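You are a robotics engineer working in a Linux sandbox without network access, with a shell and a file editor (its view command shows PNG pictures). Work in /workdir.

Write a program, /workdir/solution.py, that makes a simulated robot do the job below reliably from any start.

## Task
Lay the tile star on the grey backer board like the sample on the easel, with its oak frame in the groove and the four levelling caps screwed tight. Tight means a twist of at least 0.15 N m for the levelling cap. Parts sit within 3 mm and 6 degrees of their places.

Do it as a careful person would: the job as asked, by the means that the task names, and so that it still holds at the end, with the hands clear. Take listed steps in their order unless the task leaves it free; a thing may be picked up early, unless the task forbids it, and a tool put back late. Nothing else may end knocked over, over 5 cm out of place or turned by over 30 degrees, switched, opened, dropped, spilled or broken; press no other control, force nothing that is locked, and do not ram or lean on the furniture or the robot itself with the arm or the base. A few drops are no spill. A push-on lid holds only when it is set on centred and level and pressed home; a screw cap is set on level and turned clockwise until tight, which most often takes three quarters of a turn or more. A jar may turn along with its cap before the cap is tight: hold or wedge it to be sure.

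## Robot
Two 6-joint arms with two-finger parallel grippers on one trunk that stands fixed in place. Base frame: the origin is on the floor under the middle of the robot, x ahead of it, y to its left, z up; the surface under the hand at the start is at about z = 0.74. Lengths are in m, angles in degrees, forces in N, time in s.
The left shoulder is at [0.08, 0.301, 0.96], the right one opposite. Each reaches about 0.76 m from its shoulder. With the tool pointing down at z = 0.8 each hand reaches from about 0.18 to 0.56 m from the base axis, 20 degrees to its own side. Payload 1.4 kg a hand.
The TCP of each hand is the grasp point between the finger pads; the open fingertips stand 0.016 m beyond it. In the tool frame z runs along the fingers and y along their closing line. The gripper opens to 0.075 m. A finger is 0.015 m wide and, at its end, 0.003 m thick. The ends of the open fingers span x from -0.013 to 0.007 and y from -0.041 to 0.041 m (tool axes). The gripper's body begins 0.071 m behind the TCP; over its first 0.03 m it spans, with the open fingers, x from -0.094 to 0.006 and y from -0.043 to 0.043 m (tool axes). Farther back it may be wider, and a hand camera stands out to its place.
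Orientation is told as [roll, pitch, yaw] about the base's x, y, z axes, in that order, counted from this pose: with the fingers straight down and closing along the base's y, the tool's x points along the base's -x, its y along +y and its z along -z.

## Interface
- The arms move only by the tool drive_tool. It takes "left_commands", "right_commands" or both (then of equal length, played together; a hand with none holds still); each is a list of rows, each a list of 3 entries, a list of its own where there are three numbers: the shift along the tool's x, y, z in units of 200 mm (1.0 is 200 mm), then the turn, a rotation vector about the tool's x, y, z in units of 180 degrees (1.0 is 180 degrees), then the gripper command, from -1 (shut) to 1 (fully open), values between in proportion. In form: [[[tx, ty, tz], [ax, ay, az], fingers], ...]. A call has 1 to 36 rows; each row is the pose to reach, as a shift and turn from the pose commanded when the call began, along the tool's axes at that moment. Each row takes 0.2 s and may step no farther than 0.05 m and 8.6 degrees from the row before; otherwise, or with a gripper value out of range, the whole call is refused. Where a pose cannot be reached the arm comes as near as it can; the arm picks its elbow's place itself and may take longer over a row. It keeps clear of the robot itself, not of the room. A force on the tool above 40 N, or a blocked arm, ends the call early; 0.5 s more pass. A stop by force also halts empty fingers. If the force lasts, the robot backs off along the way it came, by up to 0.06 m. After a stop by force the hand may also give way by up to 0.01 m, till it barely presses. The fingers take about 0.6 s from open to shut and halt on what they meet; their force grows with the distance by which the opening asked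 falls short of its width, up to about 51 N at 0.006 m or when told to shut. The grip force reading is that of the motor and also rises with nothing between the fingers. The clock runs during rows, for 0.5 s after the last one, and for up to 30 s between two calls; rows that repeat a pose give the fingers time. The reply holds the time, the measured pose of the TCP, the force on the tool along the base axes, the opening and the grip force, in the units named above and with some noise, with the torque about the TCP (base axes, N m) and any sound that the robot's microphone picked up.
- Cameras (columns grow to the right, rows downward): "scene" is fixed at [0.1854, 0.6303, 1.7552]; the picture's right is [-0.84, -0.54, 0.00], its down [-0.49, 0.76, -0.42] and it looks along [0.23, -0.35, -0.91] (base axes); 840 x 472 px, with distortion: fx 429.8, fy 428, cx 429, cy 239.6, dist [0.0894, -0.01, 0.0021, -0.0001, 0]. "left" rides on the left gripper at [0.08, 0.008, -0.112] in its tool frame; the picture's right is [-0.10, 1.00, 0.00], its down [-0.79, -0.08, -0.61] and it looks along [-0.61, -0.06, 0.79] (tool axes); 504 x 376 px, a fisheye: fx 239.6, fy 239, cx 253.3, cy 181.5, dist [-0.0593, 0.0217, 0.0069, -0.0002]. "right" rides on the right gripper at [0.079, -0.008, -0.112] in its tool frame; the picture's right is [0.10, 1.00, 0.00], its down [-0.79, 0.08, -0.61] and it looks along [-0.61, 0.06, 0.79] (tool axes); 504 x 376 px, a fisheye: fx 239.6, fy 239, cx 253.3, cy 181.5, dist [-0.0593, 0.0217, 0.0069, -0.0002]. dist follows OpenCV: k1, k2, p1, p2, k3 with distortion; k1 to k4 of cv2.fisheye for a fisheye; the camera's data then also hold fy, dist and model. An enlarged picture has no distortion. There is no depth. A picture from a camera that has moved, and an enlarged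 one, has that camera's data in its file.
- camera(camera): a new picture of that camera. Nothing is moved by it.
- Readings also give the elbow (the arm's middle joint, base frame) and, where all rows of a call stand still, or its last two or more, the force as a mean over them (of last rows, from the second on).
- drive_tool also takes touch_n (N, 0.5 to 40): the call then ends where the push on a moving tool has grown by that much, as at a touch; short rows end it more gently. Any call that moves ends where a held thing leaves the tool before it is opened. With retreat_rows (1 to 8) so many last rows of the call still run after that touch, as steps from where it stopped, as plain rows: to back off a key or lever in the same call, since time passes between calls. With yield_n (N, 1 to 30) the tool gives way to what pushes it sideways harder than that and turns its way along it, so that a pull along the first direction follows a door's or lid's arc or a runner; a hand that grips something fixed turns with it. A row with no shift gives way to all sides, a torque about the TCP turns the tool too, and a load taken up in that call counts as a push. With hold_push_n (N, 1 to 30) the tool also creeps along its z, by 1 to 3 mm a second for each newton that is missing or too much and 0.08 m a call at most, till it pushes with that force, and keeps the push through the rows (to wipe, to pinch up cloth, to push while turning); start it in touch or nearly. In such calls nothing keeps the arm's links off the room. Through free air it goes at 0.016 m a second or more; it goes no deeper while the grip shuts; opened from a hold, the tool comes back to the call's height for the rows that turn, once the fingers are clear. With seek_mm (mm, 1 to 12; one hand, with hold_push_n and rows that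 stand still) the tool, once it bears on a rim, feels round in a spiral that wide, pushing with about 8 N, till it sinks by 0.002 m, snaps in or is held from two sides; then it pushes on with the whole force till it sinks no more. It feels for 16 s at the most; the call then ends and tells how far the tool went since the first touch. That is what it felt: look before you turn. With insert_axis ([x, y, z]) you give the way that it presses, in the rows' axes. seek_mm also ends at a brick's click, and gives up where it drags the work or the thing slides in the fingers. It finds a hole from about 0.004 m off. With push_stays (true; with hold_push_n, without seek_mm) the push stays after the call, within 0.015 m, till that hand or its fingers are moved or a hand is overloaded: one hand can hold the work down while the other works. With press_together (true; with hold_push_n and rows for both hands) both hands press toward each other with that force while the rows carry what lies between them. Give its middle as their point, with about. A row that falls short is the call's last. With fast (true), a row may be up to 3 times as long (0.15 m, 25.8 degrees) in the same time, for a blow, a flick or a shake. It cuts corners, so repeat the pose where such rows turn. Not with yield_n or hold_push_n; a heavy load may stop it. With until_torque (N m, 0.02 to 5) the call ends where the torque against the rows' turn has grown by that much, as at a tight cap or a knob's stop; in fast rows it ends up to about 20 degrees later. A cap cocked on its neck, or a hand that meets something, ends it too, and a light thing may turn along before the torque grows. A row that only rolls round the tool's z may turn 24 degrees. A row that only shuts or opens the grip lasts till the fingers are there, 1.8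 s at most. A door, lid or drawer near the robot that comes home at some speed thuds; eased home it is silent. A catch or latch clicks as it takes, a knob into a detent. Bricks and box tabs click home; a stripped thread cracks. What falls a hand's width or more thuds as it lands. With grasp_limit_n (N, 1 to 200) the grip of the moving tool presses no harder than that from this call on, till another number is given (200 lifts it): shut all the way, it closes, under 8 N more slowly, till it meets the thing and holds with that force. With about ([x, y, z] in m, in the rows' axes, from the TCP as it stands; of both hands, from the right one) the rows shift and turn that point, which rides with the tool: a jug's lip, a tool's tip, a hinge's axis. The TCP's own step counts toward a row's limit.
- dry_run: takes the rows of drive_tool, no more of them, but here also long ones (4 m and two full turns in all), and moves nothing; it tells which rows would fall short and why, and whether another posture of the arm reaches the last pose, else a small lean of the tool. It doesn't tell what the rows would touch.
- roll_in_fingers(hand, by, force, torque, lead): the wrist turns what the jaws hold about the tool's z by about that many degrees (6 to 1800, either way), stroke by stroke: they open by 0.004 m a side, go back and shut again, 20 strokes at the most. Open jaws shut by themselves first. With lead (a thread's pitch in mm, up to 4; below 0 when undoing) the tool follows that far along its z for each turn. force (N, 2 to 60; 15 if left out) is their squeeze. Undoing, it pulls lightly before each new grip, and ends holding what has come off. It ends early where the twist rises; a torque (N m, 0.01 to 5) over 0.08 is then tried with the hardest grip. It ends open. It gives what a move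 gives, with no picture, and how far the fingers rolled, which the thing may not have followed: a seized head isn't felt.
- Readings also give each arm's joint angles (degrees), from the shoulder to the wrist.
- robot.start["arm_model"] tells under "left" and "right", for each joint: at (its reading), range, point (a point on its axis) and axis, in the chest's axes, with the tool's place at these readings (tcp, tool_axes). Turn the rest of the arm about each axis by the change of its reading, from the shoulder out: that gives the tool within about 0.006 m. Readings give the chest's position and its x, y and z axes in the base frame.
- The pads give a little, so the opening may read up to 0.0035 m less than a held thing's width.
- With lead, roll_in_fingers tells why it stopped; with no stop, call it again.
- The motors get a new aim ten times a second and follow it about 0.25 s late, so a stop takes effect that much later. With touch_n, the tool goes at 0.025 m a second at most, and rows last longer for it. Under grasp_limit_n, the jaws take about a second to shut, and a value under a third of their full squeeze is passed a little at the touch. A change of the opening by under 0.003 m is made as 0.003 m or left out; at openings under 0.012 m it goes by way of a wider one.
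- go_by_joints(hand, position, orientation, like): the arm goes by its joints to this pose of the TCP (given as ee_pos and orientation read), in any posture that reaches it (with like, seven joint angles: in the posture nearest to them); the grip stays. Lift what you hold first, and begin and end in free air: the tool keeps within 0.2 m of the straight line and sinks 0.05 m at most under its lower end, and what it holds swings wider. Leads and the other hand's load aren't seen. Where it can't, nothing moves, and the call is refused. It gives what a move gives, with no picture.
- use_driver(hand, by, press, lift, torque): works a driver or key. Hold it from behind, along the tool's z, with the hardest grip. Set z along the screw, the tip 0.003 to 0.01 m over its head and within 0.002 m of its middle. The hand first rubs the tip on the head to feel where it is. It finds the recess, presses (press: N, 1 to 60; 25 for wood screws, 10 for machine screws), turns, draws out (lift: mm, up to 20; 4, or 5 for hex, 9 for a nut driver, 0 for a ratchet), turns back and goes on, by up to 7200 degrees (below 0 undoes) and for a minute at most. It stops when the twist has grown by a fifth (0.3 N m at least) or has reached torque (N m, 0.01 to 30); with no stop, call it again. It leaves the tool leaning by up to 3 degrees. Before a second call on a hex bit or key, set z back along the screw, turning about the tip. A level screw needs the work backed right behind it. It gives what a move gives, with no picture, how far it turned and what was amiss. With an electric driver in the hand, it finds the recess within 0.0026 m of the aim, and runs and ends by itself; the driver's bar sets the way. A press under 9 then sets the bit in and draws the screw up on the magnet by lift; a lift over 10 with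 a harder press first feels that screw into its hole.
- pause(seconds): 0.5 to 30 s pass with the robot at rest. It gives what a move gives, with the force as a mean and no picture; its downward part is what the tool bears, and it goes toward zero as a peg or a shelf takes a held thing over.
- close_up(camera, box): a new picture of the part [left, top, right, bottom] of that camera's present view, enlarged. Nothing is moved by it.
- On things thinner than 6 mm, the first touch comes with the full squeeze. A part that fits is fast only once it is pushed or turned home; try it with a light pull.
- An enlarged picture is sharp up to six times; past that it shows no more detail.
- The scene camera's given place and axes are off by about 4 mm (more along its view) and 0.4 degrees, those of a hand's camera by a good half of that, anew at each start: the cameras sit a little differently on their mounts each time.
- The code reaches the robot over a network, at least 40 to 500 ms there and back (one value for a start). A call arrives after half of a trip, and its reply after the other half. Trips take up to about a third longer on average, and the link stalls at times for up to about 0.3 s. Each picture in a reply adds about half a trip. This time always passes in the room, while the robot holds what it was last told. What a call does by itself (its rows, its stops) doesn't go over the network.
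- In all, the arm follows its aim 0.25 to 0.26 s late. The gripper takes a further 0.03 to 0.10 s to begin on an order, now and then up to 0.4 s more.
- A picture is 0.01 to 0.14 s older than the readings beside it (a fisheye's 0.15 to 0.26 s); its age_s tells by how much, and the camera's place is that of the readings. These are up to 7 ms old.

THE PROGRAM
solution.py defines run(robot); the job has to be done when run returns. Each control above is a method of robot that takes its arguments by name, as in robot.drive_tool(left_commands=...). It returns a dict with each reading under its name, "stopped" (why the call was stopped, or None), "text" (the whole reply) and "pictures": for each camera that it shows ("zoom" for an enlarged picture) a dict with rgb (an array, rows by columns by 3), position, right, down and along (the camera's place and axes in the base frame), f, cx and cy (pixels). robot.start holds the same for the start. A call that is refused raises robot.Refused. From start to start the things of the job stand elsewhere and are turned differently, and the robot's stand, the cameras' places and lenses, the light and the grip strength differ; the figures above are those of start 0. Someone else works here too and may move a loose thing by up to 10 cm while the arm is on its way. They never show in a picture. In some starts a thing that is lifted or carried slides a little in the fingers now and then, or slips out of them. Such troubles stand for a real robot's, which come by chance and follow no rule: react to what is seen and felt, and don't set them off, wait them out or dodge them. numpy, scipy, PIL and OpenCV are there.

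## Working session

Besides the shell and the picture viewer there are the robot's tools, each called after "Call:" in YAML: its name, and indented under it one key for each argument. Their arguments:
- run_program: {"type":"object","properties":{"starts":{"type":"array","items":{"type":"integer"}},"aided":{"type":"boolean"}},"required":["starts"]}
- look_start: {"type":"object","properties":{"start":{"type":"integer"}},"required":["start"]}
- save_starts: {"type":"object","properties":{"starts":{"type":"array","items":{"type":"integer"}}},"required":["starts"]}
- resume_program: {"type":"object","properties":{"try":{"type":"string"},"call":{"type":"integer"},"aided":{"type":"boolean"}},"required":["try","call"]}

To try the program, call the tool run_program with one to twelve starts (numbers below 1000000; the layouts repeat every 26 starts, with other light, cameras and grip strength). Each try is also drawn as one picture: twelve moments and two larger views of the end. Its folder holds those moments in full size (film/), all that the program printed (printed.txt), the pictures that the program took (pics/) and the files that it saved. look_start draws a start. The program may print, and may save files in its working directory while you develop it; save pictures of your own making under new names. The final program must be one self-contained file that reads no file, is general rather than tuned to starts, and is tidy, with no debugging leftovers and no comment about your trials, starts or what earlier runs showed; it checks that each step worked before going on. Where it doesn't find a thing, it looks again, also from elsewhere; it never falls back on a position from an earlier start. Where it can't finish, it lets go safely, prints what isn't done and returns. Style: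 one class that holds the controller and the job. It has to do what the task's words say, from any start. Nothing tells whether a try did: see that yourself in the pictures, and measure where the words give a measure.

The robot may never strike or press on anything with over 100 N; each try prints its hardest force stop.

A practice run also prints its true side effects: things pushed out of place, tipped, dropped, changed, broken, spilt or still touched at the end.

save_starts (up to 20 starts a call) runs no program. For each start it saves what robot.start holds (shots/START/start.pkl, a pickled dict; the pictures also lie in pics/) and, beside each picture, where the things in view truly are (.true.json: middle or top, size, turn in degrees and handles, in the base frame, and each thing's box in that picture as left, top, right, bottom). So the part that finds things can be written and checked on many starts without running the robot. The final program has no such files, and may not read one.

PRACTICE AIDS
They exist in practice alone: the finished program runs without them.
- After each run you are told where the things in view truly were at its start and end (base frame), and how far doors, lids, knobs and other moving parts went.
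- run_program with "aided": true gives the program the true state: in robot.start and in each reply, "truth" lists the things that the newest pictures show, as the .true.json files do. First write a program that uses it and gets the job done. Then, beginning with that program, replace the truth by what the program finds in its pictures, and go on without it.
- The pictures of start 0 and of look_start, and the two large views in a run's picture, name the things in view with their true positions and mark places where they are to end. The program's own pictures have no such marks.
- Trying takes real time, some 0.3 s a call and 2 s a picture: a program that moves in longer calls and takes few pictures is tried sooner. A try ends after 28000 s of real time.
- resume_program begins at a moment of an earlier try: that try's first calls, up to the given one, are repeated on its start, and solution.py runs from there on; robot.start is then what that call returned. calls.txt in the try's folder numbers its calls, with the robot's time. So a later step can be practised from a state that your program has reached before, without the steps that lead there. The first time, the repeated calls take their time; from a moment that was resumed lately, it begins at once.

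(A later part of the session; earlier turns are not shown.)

```bash
cd /workdir && cat src/d_move.py src/e_plan.py | head -c 29500
```

```text
    # ---- Moving ----

    def take_reply(self, reply):
        for hand, arm in self.arms.items():
            self.note_joints(hand, arm_joints(hand, self.tool_reading(reply, hand))[0])
            arm.opening = reply[hand + "_opening"]
        return reply

    def motor_joints(self, hand, tool):
        """The joint readings at which the tool truly has this pose, apart from the base joint's play."""
        q = arm_joints(hand, shift(*-self.arms[hand].error[BASE]) @ tool)[0]
        return q - self.joint_errors(hand, q - self.arms[hand].error[OFFSET], 0.0)

    def resync(self, hand):
        """Make the commanded pose, from which all rows count, a known one again."""
        arm = self.arms[hand]
        aim = arm_chain(hand, arm.q)[2]
        angles = Rotation.from_matrix(aim[:3, :3] @ DOWN).as_euler("xyz", degrees=True)
        try:
            reply = self.robot.go_by_joints(hand=hand, position=aim[:3, 3].tolist(), orientation=angles.tolist())
        except self.robot.Refused:
            return
        self.take_reply(reply)
        arm.aim, arm.in_sync = aim, True

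    def send(self, hand, aims, grips=None, **options):
        """Play commanded poses as rows. A stop resets the commanded poses of both arms. Gives the last reply."""
        arm = self.arms[hand]
        rows, last = [], arm.aim
        for aim, grip in zip(aims, grips or [arm.grip] * len(aims)):
            step = to_twist(inverse(last) @ aim)
            count = int(max(np.linalg.norm(step[3:]) / 0.048, np.linalg.norm(step[:3]) / (8.3 * DEG))) + 1
            rows += [(last @ from_twist(step * k / count), grip) for k in range(1, count + 1)]
            last = aim
        for first in range(0, len(rows), 36):
            chunk = rows[first:first + 36]
            twists = [to_twist(inverse(arm.aim) @ aim) for aim, _ in chunk]
            commands = [[(twist[3:] / 0.2).tolist(), (twist[:3] / np.pi).tolist(), float(grip)]
                        for twist, (_, grip) in zip(twists, chunk)]
            reply = self.take_reply(self.robot.drive_tool(**{hand + "_commands": commands}, **options))
            arm.aim, arm.grip = chunk[-1]
            if reply["stopped"] or "out of reach" in reply["text"]:
                for side, each in self.arms.items():
                    each.aim, each.in_sync = arm_chain(side, each.q)[2], False
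                break
        if arm.held and arm.opening < 4 * MM:
            self.forget(arm.held.part)
            self.doubts.append((self.true_tool(hand) @ arm.held.pose)[:3, 3])
            arm.held = None
            raise Setback("a part slipped out of the fingers")
        return reply

    def follow(self, hand, path, grips=None, springs=None, **options):
        """Lead the joints along a path, each commanded ahead by as much as friction and play hold it back.

        With springs, the joints are commanded farther by those angles, so that the tool presses.
        """
        arm = self.arms[hand]
        slack = arm.error[PLAY] * np.eye(6)[0]
        trend = arm.play * np.eye(6)[0]
        last, aims = arm.q - slack * trend, []
        moved, droop = np.zeros((2, 6))
        if arm.held:
            centre = (self.true_chain(hand, path[-1], 0.0)[2] @ arm.held.pose)[:3, 3]
            droop = self.spring(hand, path[-1], centre, UP * WEIGHT[arm.held.part.kind])
        for q, spring in zip(path, springs or [0] * len(path)):
            trend = np.clip(trend + (q - last) / (0.03 * DEG), -1, 1)
            moved = np.clip(moved + (q - last) / (0.3 * FRICTION), -1, 1)
            aims.append(arm_chain(hand, q + slack * trend + FRICTION * moved + droop + spring)[2])
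            last = q
        return self.send(hand, aims + aims[-1:], grips and grips + grips[-1:], **options)

    def swing(self, hand, goals, grip=None):
        """Move by the joints through true tool poses, easing in and out."""
        arm = self.arms[hand]
        if not arm.in_sync:
            self.resync(hand)
        path, last = [], arm.q
        for goal in goals:
            q = self.motor_joints(hand, goal)
            step = to_twist(inverse(arm_chain(hand, last)[2]) @ arm_chain(hand, q)[2])
            count = int(max(np.linalg.norm(step[3:]) / 0.03, np.abs(q - last).max() / (6 * DEG))) + 2
            shares = np.arange(1, count + 1) / count
            path += [last + (q - last) * share for share in shares - np.sin(2 * np.pi * shares) / 9]
            last = q
        return self.follow(hand, path, grip is not None and [grip] * len(path) or None)

    def slide(self, hand, goals, pace=8 * MM, **options):
        """Move on straight lines through true tool poses, by the pace in each row."""
        path, last = [], self.true_tool(hand)
        for goal in goals:
            step = to_twist(inverse(last) @ goal)
            count = int(max(np.linalg.norm(step[3:]), 0.1 * np.linalg.norm(step[:3])) / pace) + 1
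            path += [self.motor_joints(hand, last @ from_twist(step * k / count)) for k in range(1, count + 1)]
            last = goal
        return self.follow(hand, path, **options)

    def spring(self, hand, q, point, force, torque=0.0):
        """How far the joints must be commanded past q to exert a force at a point, and a torque about the vertical."""
        points, axes, _ = self.true_chain(hand, q, 0.0)
        return (np.cross(axes, point - points) @ force + axes[:, 2] * torque) / STIFFNESS

    def bear(self, hand, grip, steps, **options):
        """Lead a point of the hand through steps of (pose, force to exert, rows). The grip is the tool's pose in it."""
        path, springs = [], []
        last, before = self.true_tool(hand) @ inverse(grip), np.zeros(3)
        for goal, force, rows in steps:
            step = to_twist(inverse(last) @ goal)
            for share in np.arange(1, rows + 1) / rows:
                frame = last @ from_twist(step * share)
                path.append(self.motor_joints(hand, frame @ grip))
                springs.append(self.spring(hand, path[-1], frame[:3, 3], before + (force - before) * share))
            last, before = goal, force
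        return self.follow(hand, path, springs=springs, **options)

    def relax(self, hand):
        """Command the pose that the arm has got to, so that it stops pressing."""
        return self.send(hand, [arm_chain(hand, self.arms[hand].q)[2]] * 2)

    def set_fingers(self, hand, opening, **options):
        arm = self.arms[hand]
        return self.send(hand, [arm.aim] * 2, [2 * opening / OPEN - 1] * 2, **options)

    def bearing(self, hand, place):
        """The direction in which an arm reaches for a place."""
        return np.arctan2(place[1] - 0.3 * SIDE[hand], place[0] - 0.06)

    @staticmethod
    def tool_pose(place, yaw, lean=0.0, roll=0.0):
        """A tool that points down, its fingertips leaning ahead along the yaw and rolled about that line."""
        return pose(rz(yaw) @ rx(roll) @ ry(-lean) @ DOWN, place)

    def ease(self, hand, tool):
        """How far a pose stays from the arm's limits, in metres of reach; below zero it is out of reach."""
        q, spare = arm_joints(hand, shift(*-self.arms[hand].error[BASE]) @ tool)
        q = q - self.arms[hand].error[OFFSET]
        return min(spare - 4 * MM, 0.2 * np.minimum(q - JOINT_LOW, JOINT_HIGH - q).min())

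    def stance(self, hand, place, distance, spin=0.0, lean=0.0, roll=0.0):
        """A tool pose that points at a place from a distance, leaning more where reach calls for it."""
        for more in np.arange(0, 45, 5) * DEG:
            tool = self.tool_pose(place, self.bearing(hand, place) + spin * SIDE[hand], lean + more,
                                  roll * SIDE[hand]) @ shift(z=-distance)
            if self.ease(hand, tool) > 5 * MM:
                return tool
        return None

    def polar(self, hand, bearing, radius, z, lean=0.0):
        """A tool pose given from an arm's base, with the bearing counted outward."""
        yaw = bearing * SIDE[hand]
        return self.tool_pose([0.06 + radius * np.cos(yaw), 0.3 * SIDE[hand] + radius * np.sin(yaw), z], yaw, lean)

    # ---- Keeping clear ----

    def obstacles(self, *ignored):
        """The blocks that stand on the table or beside it. Laid tiles count smaller, as a finger goes between them."""
        blocks = self.easel_blocks() + [self.board_block(), *BODY]
        laid = [part.pose for part in self.parts if part.placed and part.kind in TILES]
        blocks += [block(frame, *LAID_TILE) for frame in [self.board, *laid]]
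        for quarter in range(4):
            cross = self.board @ pose(rz(quarter * np.pi / 2)) @ shift(PITCH / 2, PITCH / 2)
            blocks += [block(cross, np.array(half) * [-MM, -MM, 0], np.array(half) * MM)
                       for half in ((13, 1.8, 5), (1.8, 13, 5), (3, 3, 22))]
            blocks.append(block(cross @ shift(83 * MM, 83 * MM), (-0.006, -0.006, 0), (0.006, 0.006, 0.005)))
        return blocks + [part_block(part.kind, part.pose) for part in self.parts
                         if not (part.placed and part.kind in TILES or any(part is other for other in ignored))]

    def clearance(self, hand, tool, opening, blocks, load=()):
        """The least gap between the blocks and an arm, with the points of a load given in the tool's frame."""
        fingers = FINGER_POINTS[:, :3] + np.outer(FINGER_POINTS[:, 3], [0, opening / 2, 0])
        bulk = np.r_[PALM_POINTS, apply(self.arms[hand].mount, CAMERA_POINTS)]
        points = apply(tool, np.r_[fingers, bulk, np.reshape(load, (-1, 3))])
        margins = np.r_[0.03 * (TIP - fingers[:, 2]), np.full(len(bulk), 3 * MM), np.zeros(len(load))]
        joints = arm_chain(hand, arm_joints(hand, tool)[0])[0]
        links = np.r_[np.linspace(joints[2], joints[3], 5), joints[4:5], [apply(tool, [-0.044, 0, -0.13])]]
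        points, margins = np.r_[points, links], np.r_[margins, np.full(len(links), 0.045)]
        least = (points[:, 2] - TABLE - margins + 5 * MM * (np.arange(len(points)) < len(fingers))).min()
        for tall in (True, False):
            near = [each for each in blocks if (each[1].max() > 0.11) == tall
                    and (tall or np.linalg.norm(each[0][:3, 3] - tool[:3, 3]) < 0.3)]
            low = tall | (points[:, 2] - margins < TABLE + 0.07)
            least = min(least, (gaps(points[low], near) - margins[low]).min(initial=1.0))
        return least

    def route(self, hand, goal, opening, load=(), ignored=()):
        """Poses through which a swing to the goal keeps clear of everything, or None. Near its ends it may pass closer."""
        start, blocks = self.true_tool(hand), self.obstacles(*ignored)
        ends = [(end, self.clearance(hand, end, opening, blocks, load)) for end in (start, goal)]

        def roomy(tool):
            needs = [min(0.7 * room, room - 1.5 * MM) + 0.03 * np.linalg.norm((tool - end)[:3, 3]) for end, room in ends]
            return self.clearance(hand, tool, opening, blocks, load) >= min(8 * MM, *needs)

        def drawn_back(tool, rise, back):
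            return shift(*UP * rise - rz(self.bearing(hand, tool[:3, 3]))[:, 0] * back) @ tool

        def clear(first, second):
            q = [arm_joints(hand, tool)[0] for tool in (first, second)]
            count = int(max(np.linalg.norm((second - first)[:3, 3]) / 0.02, np.abs(q[1] - q[0]).max() / 0.1)) + 2
            return self.ease(hand, second) > -3 * MM - self.slack and all(
                roomy(arm_chain(hand, between)[2]) for between in np.linspace(*q, count + 1)[1:])

        ways = [[]] + [[drawn_back(start, rise, out), drawn_back(goal, rise, back)]
                       for rise in (0.015, 0.04, 0.08, 0.14) for out, back in product((0, 0.06, 0.15), repeat=2)]
        for way in ways:
            stops = [start, *way, goal]
            if all(clear(*leg) for leg in zip(stops, stops[1:])):
                return stops[1:]
        return None

    # ---- Planning ----

    @staticmethod
    @cache
    def grasps(kind):
        """The ways to hold a part, cheapest first: the tool's pose in its frame as it is taken, and once it hangs."""
        leans = np.array([0, 10, 20, 28, 36, 42, 47, 50]) * DEG
        if kind == "strip":
            ways = product(leans, np.array([-70, -45, -22, 0, 22, 45, 70, 85]) * MM,
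                           np.array([0, -12, 12, -24, 24, -36, 36, -45, 45]) * DEG, (0, 2))
        elif kind == "cap":
            ways = product(leans, [0], [0], np.arange(0, 4, 0.25))
        elif kind not in SLOT:
            ways = product(leans, np.array([-0.2, 0, 0.2] if "strip" in kind else [0]) * SIZE[kind][0], [0], (0, 2))
        else:
            ways = product(leans, np.array([0, 17]) * MM, [0], range(4))
        result = []
        for lean, back, roll, quarter in ways:
            tool = pose(ry(-lean) @ DOWN, (-back, 0, 0)) @ shift(-3 * MM * np.sin(lean), 0, -TIP)
            tool = shift(z=GRIP_HEIGHT[kind] - apply(tool, [6.1 * MM, 0, TIP])[2]) @ tool
            turn = pose(rz(quarter * np.pi / 2))
            deeper = shift(z=-max(abs(roll) / (6 * DEG) - 4, 0) * MM)
            result.append(SimpleNamespace(
                tool=turn @ turned(rx(roll), SIZE[kind] * [0, 0, 0.75]) @ deeper @ tool, grip=turn @ tool, roll=roll,
                way=(lean, back, quarter % (4 / SYMMETRY[kind])), plain=not roll and quarter < 4 / SYMMETRY[kind],
                cost=(lean / (45 * DEG)) ** 2 + (roll / (12 * DEG)) ** 2 + (back / 0.3 / SIZE[kind][0]) ** 2
                + (kind == "strip") * np.sin(lean) * max(0.02 - back, 0) / 0.015,
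                tips=False))
            if kind == "fallen cap" and quarter == 2 and lean > 25 * DEG:
                result.append(SimpleNamespace(tool=turn @ tool, grip=TIPPING @ turn @ tool, cost=result[-1].cost - 8, tips=True))
        return sorted(result, key=lambda grasp: grasp.cost)

    def strain(self, hand, tools, opening, blocks, slack=0.0):
        """What it costs to bring a hand to these poses, or infinity. Tight spots and past failures cost more."""
        ease, room, slack = 1.0, 1.0, slack + self.slack
        for tool in tools:
            ease = min(ease, self.ease(hand, tool))
            if ease < -slack or tool[1, 3] * SIDE[hand] < -0.2:
                return np.inf
        for tool in tools:
            room = min(room, self.clearance(hand, tool, opening, blocks))
            if room < 1 * MM - slack:
                return np.inf
        failed = self.failed_at(hand, tools)
        if failed > 2:
            return np.inf
        return 1.5 * np.exp(-ease / 0.015) + 5 * np.exp(-ease / 0.004) + 4 * np.exp(-room / 0.0025) + 2.5 * failed

    def failed_at(self, hand, tools):
        """How often something has gone wrong with this hand at about one of these poses."""
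        return sum(other == hand and any(np.linalg.norm((tool - where)[:3, 3]) < 0.015
                                         and np.linalg.norm((tool - where)[:3, :3]) < 0.17 for tool in tools)
                   for other, where in self.failures)

    def failure(self, hand, tool, reason):
        """A setback that counts against a tool pose in the plans to come."""
        self.failures.append((hand, tool))
        return Setback(reason)

    def table_strain(self, hand, kind, tool, blocks):
        """The cost of taking or leaving a part on the table, and the opening that suits."""
        tools = [shift(z=rise) @ tool for rise in (0, 0.015, HOVER)]
        cost = self.strain(hand, tools, OPENING[kind], blocks)
        narrow = OPENING[kind] - 9 * MM
        if cost <= 0.5 or self.ease(hand, tool) < -self.slack:
            return cost, OPENING[kind]
        return min((cost, OPENING[kind]), (0.5 + self.strain(hand, tools, narrow, blocks), narrow))

    def filled(self, kind, quarter):
        return any(slot.part and (slot.kind, slot.quarter) == (kind, quarter % 4) for slot in self.slots)

    def seating(self, slot, grip, tilt, attempt=0):
        """The steps that bring a held part home: its pose and the force on it in the slot's frame, and the rows."""
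        if slot.kind == "strip":
            return self.strip_seating(slot, tilt, attempt)
        return self.cap_seating(attempt) if slot.kind == "cap" else self.tile_seating(slot, grip)

    @staticmethod
    def cap_seating(attempt):
        """Rub a cap over its stem till it drops on, and start its thread. Each attempt aims a little elsewhere."""
        aside = rz(2.4 * attempt)[:, 0] * np.sqrt(attempt) * MM
        steps = [(pose(rz(20 * DEG), aside + rise * UP), 0 * UP, rows) for rise, rows in ((0.024, 0), (0.012, 4))]
        for k in range(9):
            way = rz(k * np.pi / 4)[:, 0]
            place = aside + 1.2 * MM * way + 0.012 * UP
            steps.append((pose(rz((20 - 3 * k) * DEG), place), 0.45 * way - 1.7 * UP, 1 + (k == 0)))
        return steps + [(pose(rz(-turn * DEG), THREAD * UP), -3 * UP, 3) for turn in (10, 20)]

    def tile_seating(self, slot, grip):
        """Set a tile down short of the spacers and slide it up to them; one between two spacers goes in edge first."""
        x, y, z = np.eye(3)
        outward = OUTWARD[slot.kind]
        pinched = np.round(np.abs(grip[:3, 1])) * (0.7 if slot.kind == "green" else -0.7 * x)
        fence = sum((rz(k * np.pi / 2)[:, 0] for k in range(1 if slot.kind == "blue" else 2)
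                     if self.filled("strip", slot.quarter + k)), np.zeros(3))
        short, home = shift(*(3.5 * outward - 2.5 * fence) * MM), shift(*-0.6 * MM * outward)
        entry = short @ shift(y=3.5 * MM) @ turned(rx(6.5 * DEG), -0.028 * y) if slot.kind == "blue" else short
        steps = [(shift(z=0.028) @ entry, 0 * z, 0), (shift(z=0.007) @ entry, 0 * z, 5)]
        if fence.any():
            dipped = entry @ turned(Rotation.from_rotvec(np.cross(z, fence) * 6.5 * DEG).as_matrix(), 0.028 * fence)
            way = ((13, -4.5, 4), (13, 1, 3), (2, 0.5, 4)) if slot.kind == "blue" else ((8, -4.5, 4), (1, -3.5, 3), (0, 0.5, 4))
            steps = [(shift(*(rise * z + out * fence) * MM) @ dipped, 0 * z, rows)
                     for rise, out, rows in ((27, -4.5, 0), *way)]
        steps += [(entry, -1.2 * z, 4), (entry, -1.5 * z, 1)]
        if slot.kind == "blue":
            steps += [(shift(y=-4.1 * MM) @ entry, -1.5 * z - 2.5 * y, 5), (shift(y=-0.6 * MM) @ short, -2 * z - 2 * y, 4)]
        return steps + [(home, -1.5 * z - 3 * outward, 5), (home, -1.2 * z - 0.3 * outward + pinched, 2)]

    def strip_seating(self, slot, tilt, attempt):
        """Dip a strip's inner edge into the groove, slide it up to the tiles, which squares them, and press it home.

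        It is then drawn toward its tail, so that its head drops in. Unless the tail meets another strip there,
        the head is pushed up to the end of the groove. The last steps pull it outward, which only a strip in the
        groove withstands. Where reach is short it stays tilted; a steeply tilted one is set on the edge of the bed.
        """
        x, y, z = np.eye(3)
        tilted = turned(rx(-tilt), 0.006 * y)
        if tilt == STEEP:
            return [(shift(-2.5 * MM, 2.8 * MM, rise * MM) @ tilted, -force * z, rows)
                    for rise, force, rows in ((32, 0, 0), (11, 0, 6), (5, 1.5, 5), (5, 1, 1))]
        upright = turned(rx(-STRIP_TILTS[1]), 0.006 * y) if tilt > STRIP_TILTS[0] else shift()
        head_low, tail_low = (turned(ry(end * 1.5 * DEG), end * 0.095 * x) for end in (1, -1))
        boxed = self.filled("strip", slot.quarter - 1)
        entry = shift(6 * MM) @ tail_low @ tilted if boxed else tilted
        wide = (-8, -11, -13)[min(attempt + self.filled("strip", slot.quarter + 1), 2)]
        steps = [(shift(0, out * MM, rise * MM) @ entry, force, rows) for out, rise, force, rows in (
            (wide, 30, 0 * z, 0), (wide, 12, 0 * z, 4), (wide, 5 - 6 * np.sin(tilt), -1.0 * z, 4),
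            (0, 3, -1.5 * z + 4 * y, 8), (0, 0, -3.5 * z + 2 * y, 3))]
        if boxed:
            steps += [(tail_low @ tilted, -2 * z + y - 4.5 * x, 7), (tilted, -4 * z + y - 2.5 * x, 4)]
        else:
            steps += [(shift(-7 * MM) @ head_low @ upright, -2.5 * z + 0.8 * y - 2.5 * x, 7),
                      (head_low @ upright, -2 * z + 0.5 * y + 4 * x, 8), (upright, -4 * z + y + 1.5 * x, 4)]
        return steps + [(upright, -4 * z - y, 4), (upright, -1.5 * z - 3 * y, 4)]

    @staticmethod
    def caging(grip):
        """How to work a strip from the bed into the groove: the tool's pose at a fingertip, and that tip's way.

        The strip leans on the outer finger, while the inner one slides over the bed and pushes its foot off the edge.
        """
        roll = STEEP + 7 * DEG
        corner = np.array([6.1 * MM, np.sign(grip[1, 1]) * CAGE / 2, TIP])
        turn, along = rx(-roll) @ grip[:3, :3], apply(grip, corner)[0] - 3 * MM
        return pose(turn, -turn @ corner), [shift(along, y * MM, 6.3 * MM) for y in (13.5, 5.5, 12)]

    def ending(self, hand, grip, slots, blocks, slack=0.0):
        """The easiest way to bring a part that is held so into one of the slots, or None."""
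        options = []
        for slot in slots:
            frame, count = self.board @ slot.frame, SYMMETRY[slot.kind]
            tilts = [0.0]
            if slot.kind == "strip":
                tilts = (*EARLY_TILTS, STEEP) if slot.early and not self.filled("blue", slot.quarter) else STRIP_TILTS
            for turn, tilt in product(np.arange(count) * 2 * np.pi / count, tilts):
                alike = pose(rz(turn)) @ grip
                if self.ease(hand, frame @ pose(rx(-tilt)) @ alike) > -15 * MM:
                    steps = self.seating(slot, alike, tilt)[::-1]
                    tools = [frame @ step @ alike for step, _, _ in steps[:-1:len(steps) // 5 + 1] + steps[-1:]]
                    if tilt == STEEP:
                        tool, way = self.caging(alike)
                        tools.append(frame @ shift(z=3 * MM) @ way[1] @ tool)
                    cost = (tilt / (12 * DEG)) ** 2 + self.strain(hand, tools, RELEASE[slot.kind], blocks, slack)
                    cost += (slot.kind == "strip" and self.filled("strip", slot.quarter - 1)) + 3 * (tilt == STEEP)
                    options.append(SimpleNamespace(hand=hand, grip=alike, cost=cost, slot=slot, tilt=tilt))
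        return min((option for option in options if option.cost < np.inf), key=lambda option: option.cost, default=None)

    def direct_way(self, parts, slots):
        """The cheapest way to pick one of the parts up so that it can be seated without letting go, or None."""
        blocks, around = self.obstacles(), [self.obstacles(part) for part in parts]
        best, least, endings = None, np.inf, {}
        for grasp, hand in product(self.grasps(parts[0].kind), SIDE):
            if grasp.cost >= least or abs(grasp.roll) > 30 * DEG:
                break
            for part, others in zip(parts, around):
                if endings.get((hand, grasp.way), True) is None:
                    break
                cost, opening = self.table_strain(hand, part.kind, part.pose @ grasp.tool, others)
                if cost + grasp.cost < least:
                    if (hand, grasp.way) not in endings:
                        endings[hand, grasp.way] = self.ending(hand, grasp.grip, slots, blocks)
                    ending = endings[hand, grasp.way]
                    if ending and cost + grasp.cost + ending.cost < least:
                        least = cost + grasp.cost + ending.cost
                        best = SimpleNamespace(hand=hand, part=part, tool=grasp.tool, grip=grasp.grip, opening=opening)
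        return best

    def beginnings(self, part, count=6, move=np.eye(4)):
        """The easiest ways to pick a part up, where it is or after a move."""
        blocks, result = self.obstacles(part), []
        for grasp, hand in product(self.grasps(part.kind), SIDE):
            if len(result) == count and grasp.cost > result[-1].cost:
                break
            cost, opening = self.table_strain(hand, part.kind, move @ part.pose @ grasp.tool, blocks)
            if cost < np.inf:
                result.append(SimpleNamespace(hand=hand, part=part, tool=grasp.tool, grip=grasp.grip, opening=opening,
                                              cost=cost + grasp.cost, tips=grasp.tips))
                result = sorted(result, key=lambda start: start.cost)[:count]
        return result

    def sweeps(self, slot):
        """The ways to turn a cap on its stem: hand, grip, and the yaws from which and to which a stroke goes."""
        blocks, frame, result = self.obstacles(slot.part), self.board @ slot.frame, []
        for hand, grasp in product(SIDE, self.grasps("cap")):
            if grasp.plain:
                yaws = self.bearing(hand, frame[:3, 3]) - yaw_of(frame) + np.arange(70, -71, -10) * DEG
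                free = "".join("+" if self.strain(hand, [frame @ pose(rz(yaw), rise * UP) @ grasp.grip for rise in (0, 0.015)],
                                                  0.036, blocks) < 2 else " " for yaw in yaws)
                run = max(free.split(), key=len, default="")
                if len(run) > 3:
                    result.append(SimpleNamespace(hand=hand, grip=grasp.grip, first=yaws[free.index(run)],
                                                  span=(len(run) - 1) * 10 * DEG, cost=20 / len(run) + grasp.cost))
        return result

    def facing(self, hand, kind, frame, grip):
        """Of the grips that are alike on a part at this pose, the one that points most nearly away from the arm."""
        step = 2 * np.pi / SYMMETRY[kind]
        off = yaw_of(frame @ grip @ pose(DOWN)) - self.bearing(hand, frame[:3, 3])
        return pose(rz(-step * round(off / step))) @ grip

    def room_for(self, kind, frame, blocks):
        """The gap between a part at this pose and the blocks; below zero where it leaves the known tabletop."""
        points = apply(frame, PART_POINTS[kind])
        local = apply(inverse(self.board), points)[:, :2]
        inside = np.all((local >= self.extent[0]) & (local <= self.extent[1]))
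        return gaps(points, blocks).min() if inside else -1.0

    def spots(self, part, shunned=None):
        """Free poses on the table for a part, with their costs: roomy and handy ones first."""
        blocks, result = self.obstacles(part), []
        yaws = np.arange(0, 360 / SYMMETRY[part.kind], 30) * DEG
        for x, y in product(*(np.arange(low, high, 0.025) for low, high in self.extent.T)):
            place = apply(self.board, (x, y, 3 * MM - BED_HEIGHT))
            reach = np.hypot(place[0] - 0.06, abs(place[1]) - 0.3)
            if not 0.22 < reach < 0.6 or gaps(place[None], blocks)[0] < 0.03:
                continue
            cost = ((reach - 0.4) / 0.15) ** 2 + np.linalg.norm(place - part.pose[:3, 3]) / 0.4
            if shunned is not None:
                cost += 20 * np.exp(-np.linalg.norm(place - shunned) / 0.1) + 20 * np.exp(-np.hypot(x, y) / 0.1)
            for yaw in yaws:
                room = self.room_for(part.kind, flat(place, TABLE, yaw), blocks)
                if room > 0.012:
                    result.append((cost + 3 * np.exp(-room / 0.02), flat(place, TABLE, yaw)))
        return sorted(result, key=lambda spot: spot[0])

    def staging(self, part, holds, endings=(), shunned=None):
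        """Where to set a part down from one of the holds, so that it can be taken again for one of the endings."""
        blocks, options = self.obstacles(part), []

        def easiest(ways, frame):
            grips = [self.facing(way.hand, part.kind, frame, way.grip) for way in ways]
            costs = [self.table_strain(way.hand, part.kind, frame @ grip, blocks)[0] + way.cost
                     for way, grip in zip(ways, grips)]
            return min(zip(costs, ways, grips), key=lambda option: option[0], default=(0.0,))

        for cost, frame in self.spots(part, shunned):
            cost += easiest(endings, frame)[0]
            if cost < np.inf:
                more, hold, grip = easiest(holds, frame)
                if more < np.inf:
                    options.append(SimpleNamespace(hold=hold, frame=frame, grip=grip, cost=cost + more))
            if len(options) == 40:
                break
        return min(options, key=lambda option: option.cost, default=None)

    def endings(self, slots, blocks, count=4):
        """For each hand, the easiest ways to seat a part in one of the slots."""
        result = []
        for hand in SIDE:
            best = []
            for grasp in self.grasps(slots[0].kind):
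                if grasp.plain and (len(best) < count or grasp.cost < best[-1].cost):
                    ending = self.ending(hand, grasp.grip, slots, blocks)
                    if ending:
                        ending.cost += grasp.cost
                        best = sorted(best + [ending], key=lambda option: option.cost)[:count]
            result += best
        return result

    def meeting(self, giver, taker, grip):
        """The tool poses in which a fallen strip passes from hand to hand, and the taker's grip on it. Or None."""
        blocks, roll, options = self.obstacles(), SIDE[giver] * 45 * DEG, []
        along = apply(grip, [0, 0, TIP])[0]
        for x, pitch, turn, apart in product((0.37, 0.42, 0.47), (0, 0.25, 0.5), (0, np.pi), (0.05, -0.05)):
            middle = pose(ry(pitch), (x, 0, 0.84 + 0.1 * pitch))
            taking = pose(DOWN, (along * np.cos(turn) + apart, 0, 14 * MM + TIP))
            tools = [middle @ pose(rx(-roll) @ rz(turn
```

```bash
cd /workdir && cat src/d_move.py src/e_plan.py | tail -c +29501; cat src/f_start.py src/h_job.py src/z_run.py
```

```text
)) @ shift(z=-6 * MM) @ grip,
                     middle @ pose(rx(roll)) @ shift(z=-12 * MM) @ taking]
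            cost = sum(self.strain(hand, [tool, tool @ shift(z=-0.05)], 0.045, blocks)
                       for hand, tool in zip((giver, taker), tools))
            options.append((cost + pitch + 10 * abs(taking[0, 3]), *tools, taking))
        best = min(options, key=lambda option: option[0])
        return best[1:] if best[0] < np.inf else None

    @staticmethod
    def slides(part):
        """The ways in which a part slides: straight when pushed toward its middle, swinging when pushed at an end.

        Each gives its cost, the direction into the face, that of the push, a point on its line, and one step.
        """
        middle, along, result = middle_of(part.kind, part.pose), rz(yaw_of(part.pose))[:, 0], []
        faces, slants = {"strip": (2, [0]), "cap": (16, [0])}.get(part.kind, (4, [0, 0.3, -0.3]))
        for angle, slant in product(np.arange(faces) * 2 * np.pi / faces, slants):
            way = rz(angle + slant) @ along
            result.append((2 * abs(slant), rz(angle) @ along, way, middle, shift(*way * 0.02)))
        quarters, off, pivot, cost = ((1, 3), 0.08, 0.08, 5) if part.kind == "strip" else (range(4), 0.017, 0.065, 1)
        for quarter, end in product(quarters, (1, -1)) if part.kind != "cap" else ():
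            way = rz(quarter * np.pi / 2) @ along
            aside = end * np.cross(way, UP)
            result.append((cost, way, way, middle + off * aside,
                           turned(rz(end * 0.02 / (off + pivot)), middle - pivot * aside)))
        return result

    def pushers(self, part, inward, way, point, moves):
        """Stances in which the shut fingers glide on the table or hook over a part's top: hand, cost and tool poses."""
        points = apply(part.pose, PART_POINTS[part.kind])
        foot, top = points[:, 2].min(), points[:, 2].max()
        for low, hand, lean, spin, yaw in product((foot + 1.5 * MM, top - 4.5 * MM), SIDE,
                                                  np.array([0, 20, 35, 45, 52, 58, 64]) * DEG,
                                                  np.array([0, 90, -90]) * DEG, np.array([0, 22, -22]) * DEG):
            turn = rz(self.bearing(hand, point) + yaw) @ ry(-lean) @ rz(spin) @ DOWN
            fingers = FINGER_POINTS[:, :3] @ turn.T
            rise = fingers[:, 2] - fingers[:, 2].min()
            lead = np.where(low + rise < top, fingers @ inward, -1)
            touch = fingers[lead > lead.max() - 0.5 * MM].mean(0)
            overhang = lead.max() - lead[rise < 1 * MM].max()
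            face = point - way * ((point - points[points[:, 2] > low - 2 * MM]) @ inward).max() / (way @ inward)
            track = [face - max(7 * MM - overhang, 1 * MM) * inward] + [apply(move, face) for move in moves]
            cost = (lean / (60 * DEG)) ** 2 + overhang / 0.02 + (low - foot > 2 * MM) + 2 * (inward @ turn[:, 0] < -0.3)
            yield hand, cost, [pose(turn, np.r_[(place - touch)[:2], low - fingers[:, 2].min()]) for place in track]

    def pushing(self, part):
        """The easiest push that brings a part toward where it is easy to take, or None."""
        blocks, best, least = self.obstacles(part), None, np.inf
        gap = min(gaps(apply(part.pose, PART_POINTS[part.kind]), blocks).min() - 2 * MM, 5 * MM)
        for cost, inward, way, point, step in self.slides(part):
            moves, ends = [step], []
            while len(moves) < 12 and self.room_for(part.kind, moves[-1] @ part.pose, blocks) > gap:
                ends += [(start.cost + len(moves) / 2, len(moves)) for start in self.beginnings(part, 1, moves[-1])
                         if start.cost < AWKWARD[part.kind] - 1.5]
                if len(ends) > 1:
                    break
                moves.append(step @ moves[-1])
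            if not ends:
                continue
            more, count = min(ends)
            moves = moves[:min(max(count, 2), 4)]
            for hand, total, tools in self.pushers(part, inward, way, point, moves):
                total += cost + more
                if total < least:
                    total += self.strain(hand, [*tools, shift(z=0.025) @ tools[0]], 0.0, blocks)
                if total < least:
                    best, least = SimpleNamespace(hand=hand, part=part, tools=tools, move=moves[-1], cost=total), total
        return best

    # ---- Getting to know the table ----

    def park(self, hand):
        goal = self.polar(hand, 35 * DEG, 0.31, 0.97)
        way = self.parts and self.route(hand, goal, self.arms[hand].opening)
        self.swing(hand, way or [goal])
        self.arms[hand].parked = True

    def find_board(self, hand):
        """Look about for the board, then calibrate the arm on it from several sides."""
        for bearing, radius, z in ((-30, 0.46, 0.95), (-42, 0.44, 0.98), (-18, 0.46, 0.98), (-30, 0.36, 1.0)):
            self.swing(hand, [self.polar(hand, bearing * DEG, radius, z, 8 * DEG)], grip=1.0)
            view = self.look(hand)
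            found = self.spot_board(view)
            if found.score > 0.7:
                break
        else:
            raise Unfinished("the board was not found")
        if self.board is None:
            self.board = flat(found.pose[:2, 3], TABLE + BED_HEIGHT, yaw_of(found.pose))
        self.add_sighting(view, found)
        self.calibrate(5)
        target = self.board[:3, 3] - rz(self.bearing(hand, self.board[:3, 3]))[:, 0] * 0.03
        for distance, *angles in ((0.15, 35, 15, 0), (0.10, 60, 10, -15), (0.13, 5, 30, 15), (0.16, -25, 5, 10),
                                  (0.10, -55, 15, 0), (0.09, 0, 10, -15)):
            tool = self.stance(hand, target, distance, *np.array(angles) * DEG)
            if tool is None:
                continue
            self.swing(hand, [tool])
            view = self.look(hand)
            found = self.fit(view, EDGES["board"], self.board, [2 * DEG] * 3 + [8 * MM] * 3, reach=10 * MM)
            if found.score < 0.7:
                found = self.spot_board(view)
            if found.score > 0.7:
                self.add_sighting(view, found)
                self.calibrate()
        self.fit_fingers(self.look(hand, FINGER_VIEW))

    def find_easel(self, hand):
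        side = SIDE[hand]
        self.swing(hand, [self.tool_pose(self.board[:3, 3] + [-0.03, 0.08 * side, 0.2], -18 * DEG * side, 55 * DEG)])
        found = self.spot_easel(self.look(hand))
        if found.score > 0.7:
            self.easel = found.pose

    def get_ready(self):
        """Calibrate both arms and list all the parts."""
        for hand in sorted(SIDE, key=lambda hand: -abs(self.true_tool(hand)[1, 3])):
            self.park(hand)
        for hand in SIDE:
            self.find_board(hand)
            if self.easel is None:
                self.find_easel(hand)
            for bearing, radius, z, lean in SURVEY:
                self.swing(hand, [self.polar(hand, bearing * DEG, radius, z, lean * DEG)])
                self.survey_view(self.look(hand))
            self.park(hand)
        for kind in SLOT:
            seen = sorted(self.loose(kind), key=lambda part: -sum(each.quality for each in self.sightings if each.part is part))
            for part in seen[4:]:
                self.forget(part)
        self.widen_extent()
        if self.missing():
            self.search(self.board[:3, 3], 20)

    def views_of(self, place, distance=0.16):
        """Look at a place from three sides, with the arm that is nearer to it, as far as that can be done."""
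        hand, views = "left" if place[1] > 0 else "right", []
        for spin, lean, roll in np.array([(25, 0, -16), (0, 26, 0), (-25, 0, 16)]) * DEG:
            tools = (self.stance(hand, place, distance, spin, lean + more * DEG, roll) for more in (0, 15, 30))
            tool = next((tool for tool in tools
                         if tool is not None and self.clearance(hand, tool, OPEN, self.obstacles()) > 0.015), None)
            if tool is not None:
                with suppress(Setback):
                    self.go(hand, tool, OPEN)
                    views.append(self.look(hand))
                    views[-1].correction = self.board @ inverse(self.fit_board(views[-1]))
        return views

    def search(self, place, count):
        """Take stock at a place, and at so many places around it as long as a part is missing."""
        places = [np.r_[place[:2] + 0.13 * np.array(step), TABLE] for step in product(range(-9, 10), repeat=2)]
        for each in sorted(places, key=lambda each: np.linalg.norm(each - place)):
            local = apply(inverse(self.board), each)[:2]
            views = np.all((local > self.extent[0] - 0.07) & (local < self.extent[1] + 0.07)) and self.views_of(each)
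            if views:
                self.take_stock(views)
                count -= 1
                if count < 0 or not self.missing():
                    return

    # ---- The job ----

    def open_slots(self):
        """The slots whose turn it is. A strip that is tilted in goes before the tiles.

        The strips go in clockwise from the far one, which leaves their tails free; far caps go first.
        """
        def rank(slot):
            within = {"strip": -slot.quarter % 4, "cap": slot.quarter in (1, 2)}.get(slot.kind, 0)
            return (-1, 0) if slot.early else (list(SLOT).index(slot.kind), within)

        slots = [slot for slot in self.slots if not slot.part]
        return [slot for slot in slots if rank(slot) == min(map(rank, slots))]

    def clear_away(self, place, spared=None):
        """Move the loose part that is most in the way of reaching a place."""
        def hindrance(part):
            base = np.array([0.06, 0.3 * np.sign(place[1]), place[2]])
            way = place + unit(base - place) * np.array([[0], [0.05], [0.1]])
            return gaps(way, [part_block(part.kind, part.pose)]).min()

        for part in sorted(self.loose(), key=hindrance)[:5]:
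            if part.cleared < 2 and part is not spared and hindrance(part) < 0.15:
                part.cleared += 1
                if self.move(part, shunned=place):
                    return
        self.loosen()

    def loosen(self):
        """Plan with smaller margins of reach and room from now till a part is laid, and forgive past failures."""
        if self.slack > 3 * MM:
            raise Unfinished("there is no way to get at a part or at its place")
        self.slack += 2 * MM
        self.failures = self.failures[-1:]
        self.robot.say('LOOSEN', self.slack)

    def strays(self):
        """The stray parts that are still worth a try, the highest first."""
        parts = [part for part in self.parts if self.is_stray(part) and part.cleared < 4]
        return sorted(parts, key=lambda part: -middle_of(part.kind, part.pose)[2])

    def put_right(self, part):
        """Bring a stray part to stand on the table, or else to where it can be stood up."""
        part.cleared += 1
        self.suspect |= gaps(apply(part.pose, PART_POINTS[part.kind]), [self.board_block()]).min() < 0.02
        starts = part.kind == "fallen strip" and self.beginnings(part, 1)
        if starts:
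            self.pick(starts[0])
            return self.hand_over(starts[0].hand)
        tippings = [SimpleNamespace(hand=hand, grip=grasp.tool, cost=0.0)
                    for hand, grasp in product(SIDE, self.grasps(part.kind)) if grasp.tips]
        if not self.move(part, tippings):
            self.push_one([part])

    def fill(self, slots):
        """Seat a part in one of the slots, or else do what has to come before that."""
        kind = slots[0].kind
        parts = self.loose(kind)
        if not parts:
            self.search(self.board[:3, 3], 50)
            if not self.loose(kind) and not self.strays():
                raise Unfinished(f"a {NAME[kind]} that can be laid was not found")
            return
        if not any(start.cost < AWKWARD[kind] for part in parts for start in self.beginnings(part, 1)):
            if self.push_one(parts):
                return
        start = self.direct_way(parts, slots)
        if start:
            self.pick(start)
            return self.seat(start.hand, slots)
        endings = self.endings(slots, self.obstacles())
        if not endings and not self.endings(slots, self.obstacles(*self.loose()), 1):
            return self.loosen()
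        if not endings:
            return self.clear_away((self.board @ slots[0].frame)[:3, 3])
        if not any(self.move(part, endings) for part in parts) and not self.push_one(parts):
            self.clear_away(parts[0].pose[:3, 3], parts[0])

    def push_one(self, parts):
        """Push one of the parts to where it is easier to take. Tells whether there was a way to."""
        way = min(filter(None, map(self.pushing, parts)), key=lambda option: option.cost, default=None)
        if way:
            self.robot.say('DRAG', way.part.kind, way.part.pose[:2, 3], (way.move @ way.part.pose)[:2, 3], way.hand, round((apply(way.tools[0], [0, 0, TIP])[2] - TABLE) / MM), round(np.arccos(-way.tools[0][2, 2]) / DEG), round(way.cost, 1))
            self.push(way)
        return way is not None

    def unclamped(self):
        """The filled slots whose parts are not yet held by a tight cap."""
        caps = [slot.frame[:2, 3] for slot in self.slots if slot.tight]
        return [slot for slot in self.slots
                if slot.part and all(np.linalg.norm(slot.frame[:2, 3] - cap) > 0.045 for cap in caps)]

    def unlay(self, slot):
        """Count a slot as empty again. Its part has to be found anew."""
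        print(f"A {NAME[slot.kind]} is not in its place")
        self.doubts.append(slot.part.pose[:3, 3])
        self.forget(slot.part)
        slot.part, slot.doubted = None, slot.doubted + 1

    def inspect(self):
        """Look over the board for parts that are not in their places."""
        views = self.views_of(self.board[:3, 3], 0.13)
        if not views:
            raise Setback("the board cannot be looked at")
        self.inspected, self.suspect = True, False
        self.notes = []
        for slot in [slot for slot in self.unclamped() if not self.is_laid(views, slot)]:
            self.unlay(slot)
        self.robot.say('INSPECT', len(views), *self.notes)
        if self.missing() and not self.doubts:
            self.take_stock(views)

    def step(self):
        """Do the next thing. Tells whether there was anything left to do."""
        slots = self.open_slots()
        holding = [hand for hand, arm in self.arms.items() if arm.held]
        untight = [slot for slot in self.slots if slot.kind == "cap" and slot.part and not slot.tight]
        capless = not any(self.filled("cap", quarter) for quarter in range(4))
        if holding:
            self.put_aside(holding[0])
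        elif self.doubts:
            self.search(self.doubts.pop(), 6)
        elif self.strays():
            self.put_right(self.strays()[0])
        elif self.suspect or not self.inspected and not untight and (not slots or slots[0].kind == "cap" and capless):
            self.inspect()
        elif untight:
            self.tighten(untight[0])
        elif slots:
            self.fill(slots)
        else:
            return False
        return True

    def work(self):
        """Work step by step, and plan anew after each setback."""
        setbacks = 0
        for _ in range(150):
            try:
                self.robot.keep(self)
                if not self.step():
                    return
            except (Setback, self.robot.Refused) as setback:
                setbacks += 1
                print(f"Setback: {setback}")
                if setbacks > 25:
                    break
        raise Unfinished("too much went wrong")

    def choose_early_strips(self):
        """Mark the strips that would be hard to reach over the tiles."""
        blocks = self.obstacles(*self.loose())
        blocks += [block(self.board @ slot.frame, *LAID_TILE) for slot in self.slots if slot.kind in TILES]
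        for slot in self.slots:
            slot.early = slot.kind == "strip" and not any(way.cost < 3.7 for way in self.endings([slot], blocks, 1))

    def withdraw(self, hand):
        """Set down what a hand still holds, and park it."""
        arm = self.arms[hand]
        with suppress(Setback, Unfinished, self.robot.Refused):
            if arm.held:
                self.put_aside(hand)
        with suppress(Setback, self.robot.Refused):
            if arm.held:
                tool = self.true_tool(hand)
                height = apply(tool @ arm.held.pose, PART_POINTS[arm.held.part.kind])[:, 2].min() - TABLE
                self.slide(hand, [shift(z=-height) @ tool], touch_n=4)
                self.let_go(hand, OPENING[arm.held.part.kind])
        with suppress(Setback, self.robot.Refused):
            if not arm.parked:
                self.park(hand)

    def do_job(self):
        try:
            self.get_ready()
            self.choose_early_strips()
            self.work()
        except (Setback, Unfinished, self.robot.Refused) as reason:
            print(f"Cannot go on: {reason}")
        for hand in SIDE:
            self.withdraw(hand)
        undone = [f"a {NAME[slot.kind]} is not {'tight' if slot.part else 'laid'}" for slot in self.slots
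                  if not slot.part or slot.kind == "cap" and not slot.tight]
        print("Not done: " + ", ".join(undone) if undone else "The star is laid and framed, and its caps are tight")


def run(robot):
    TileStar(robot).do_job()
```

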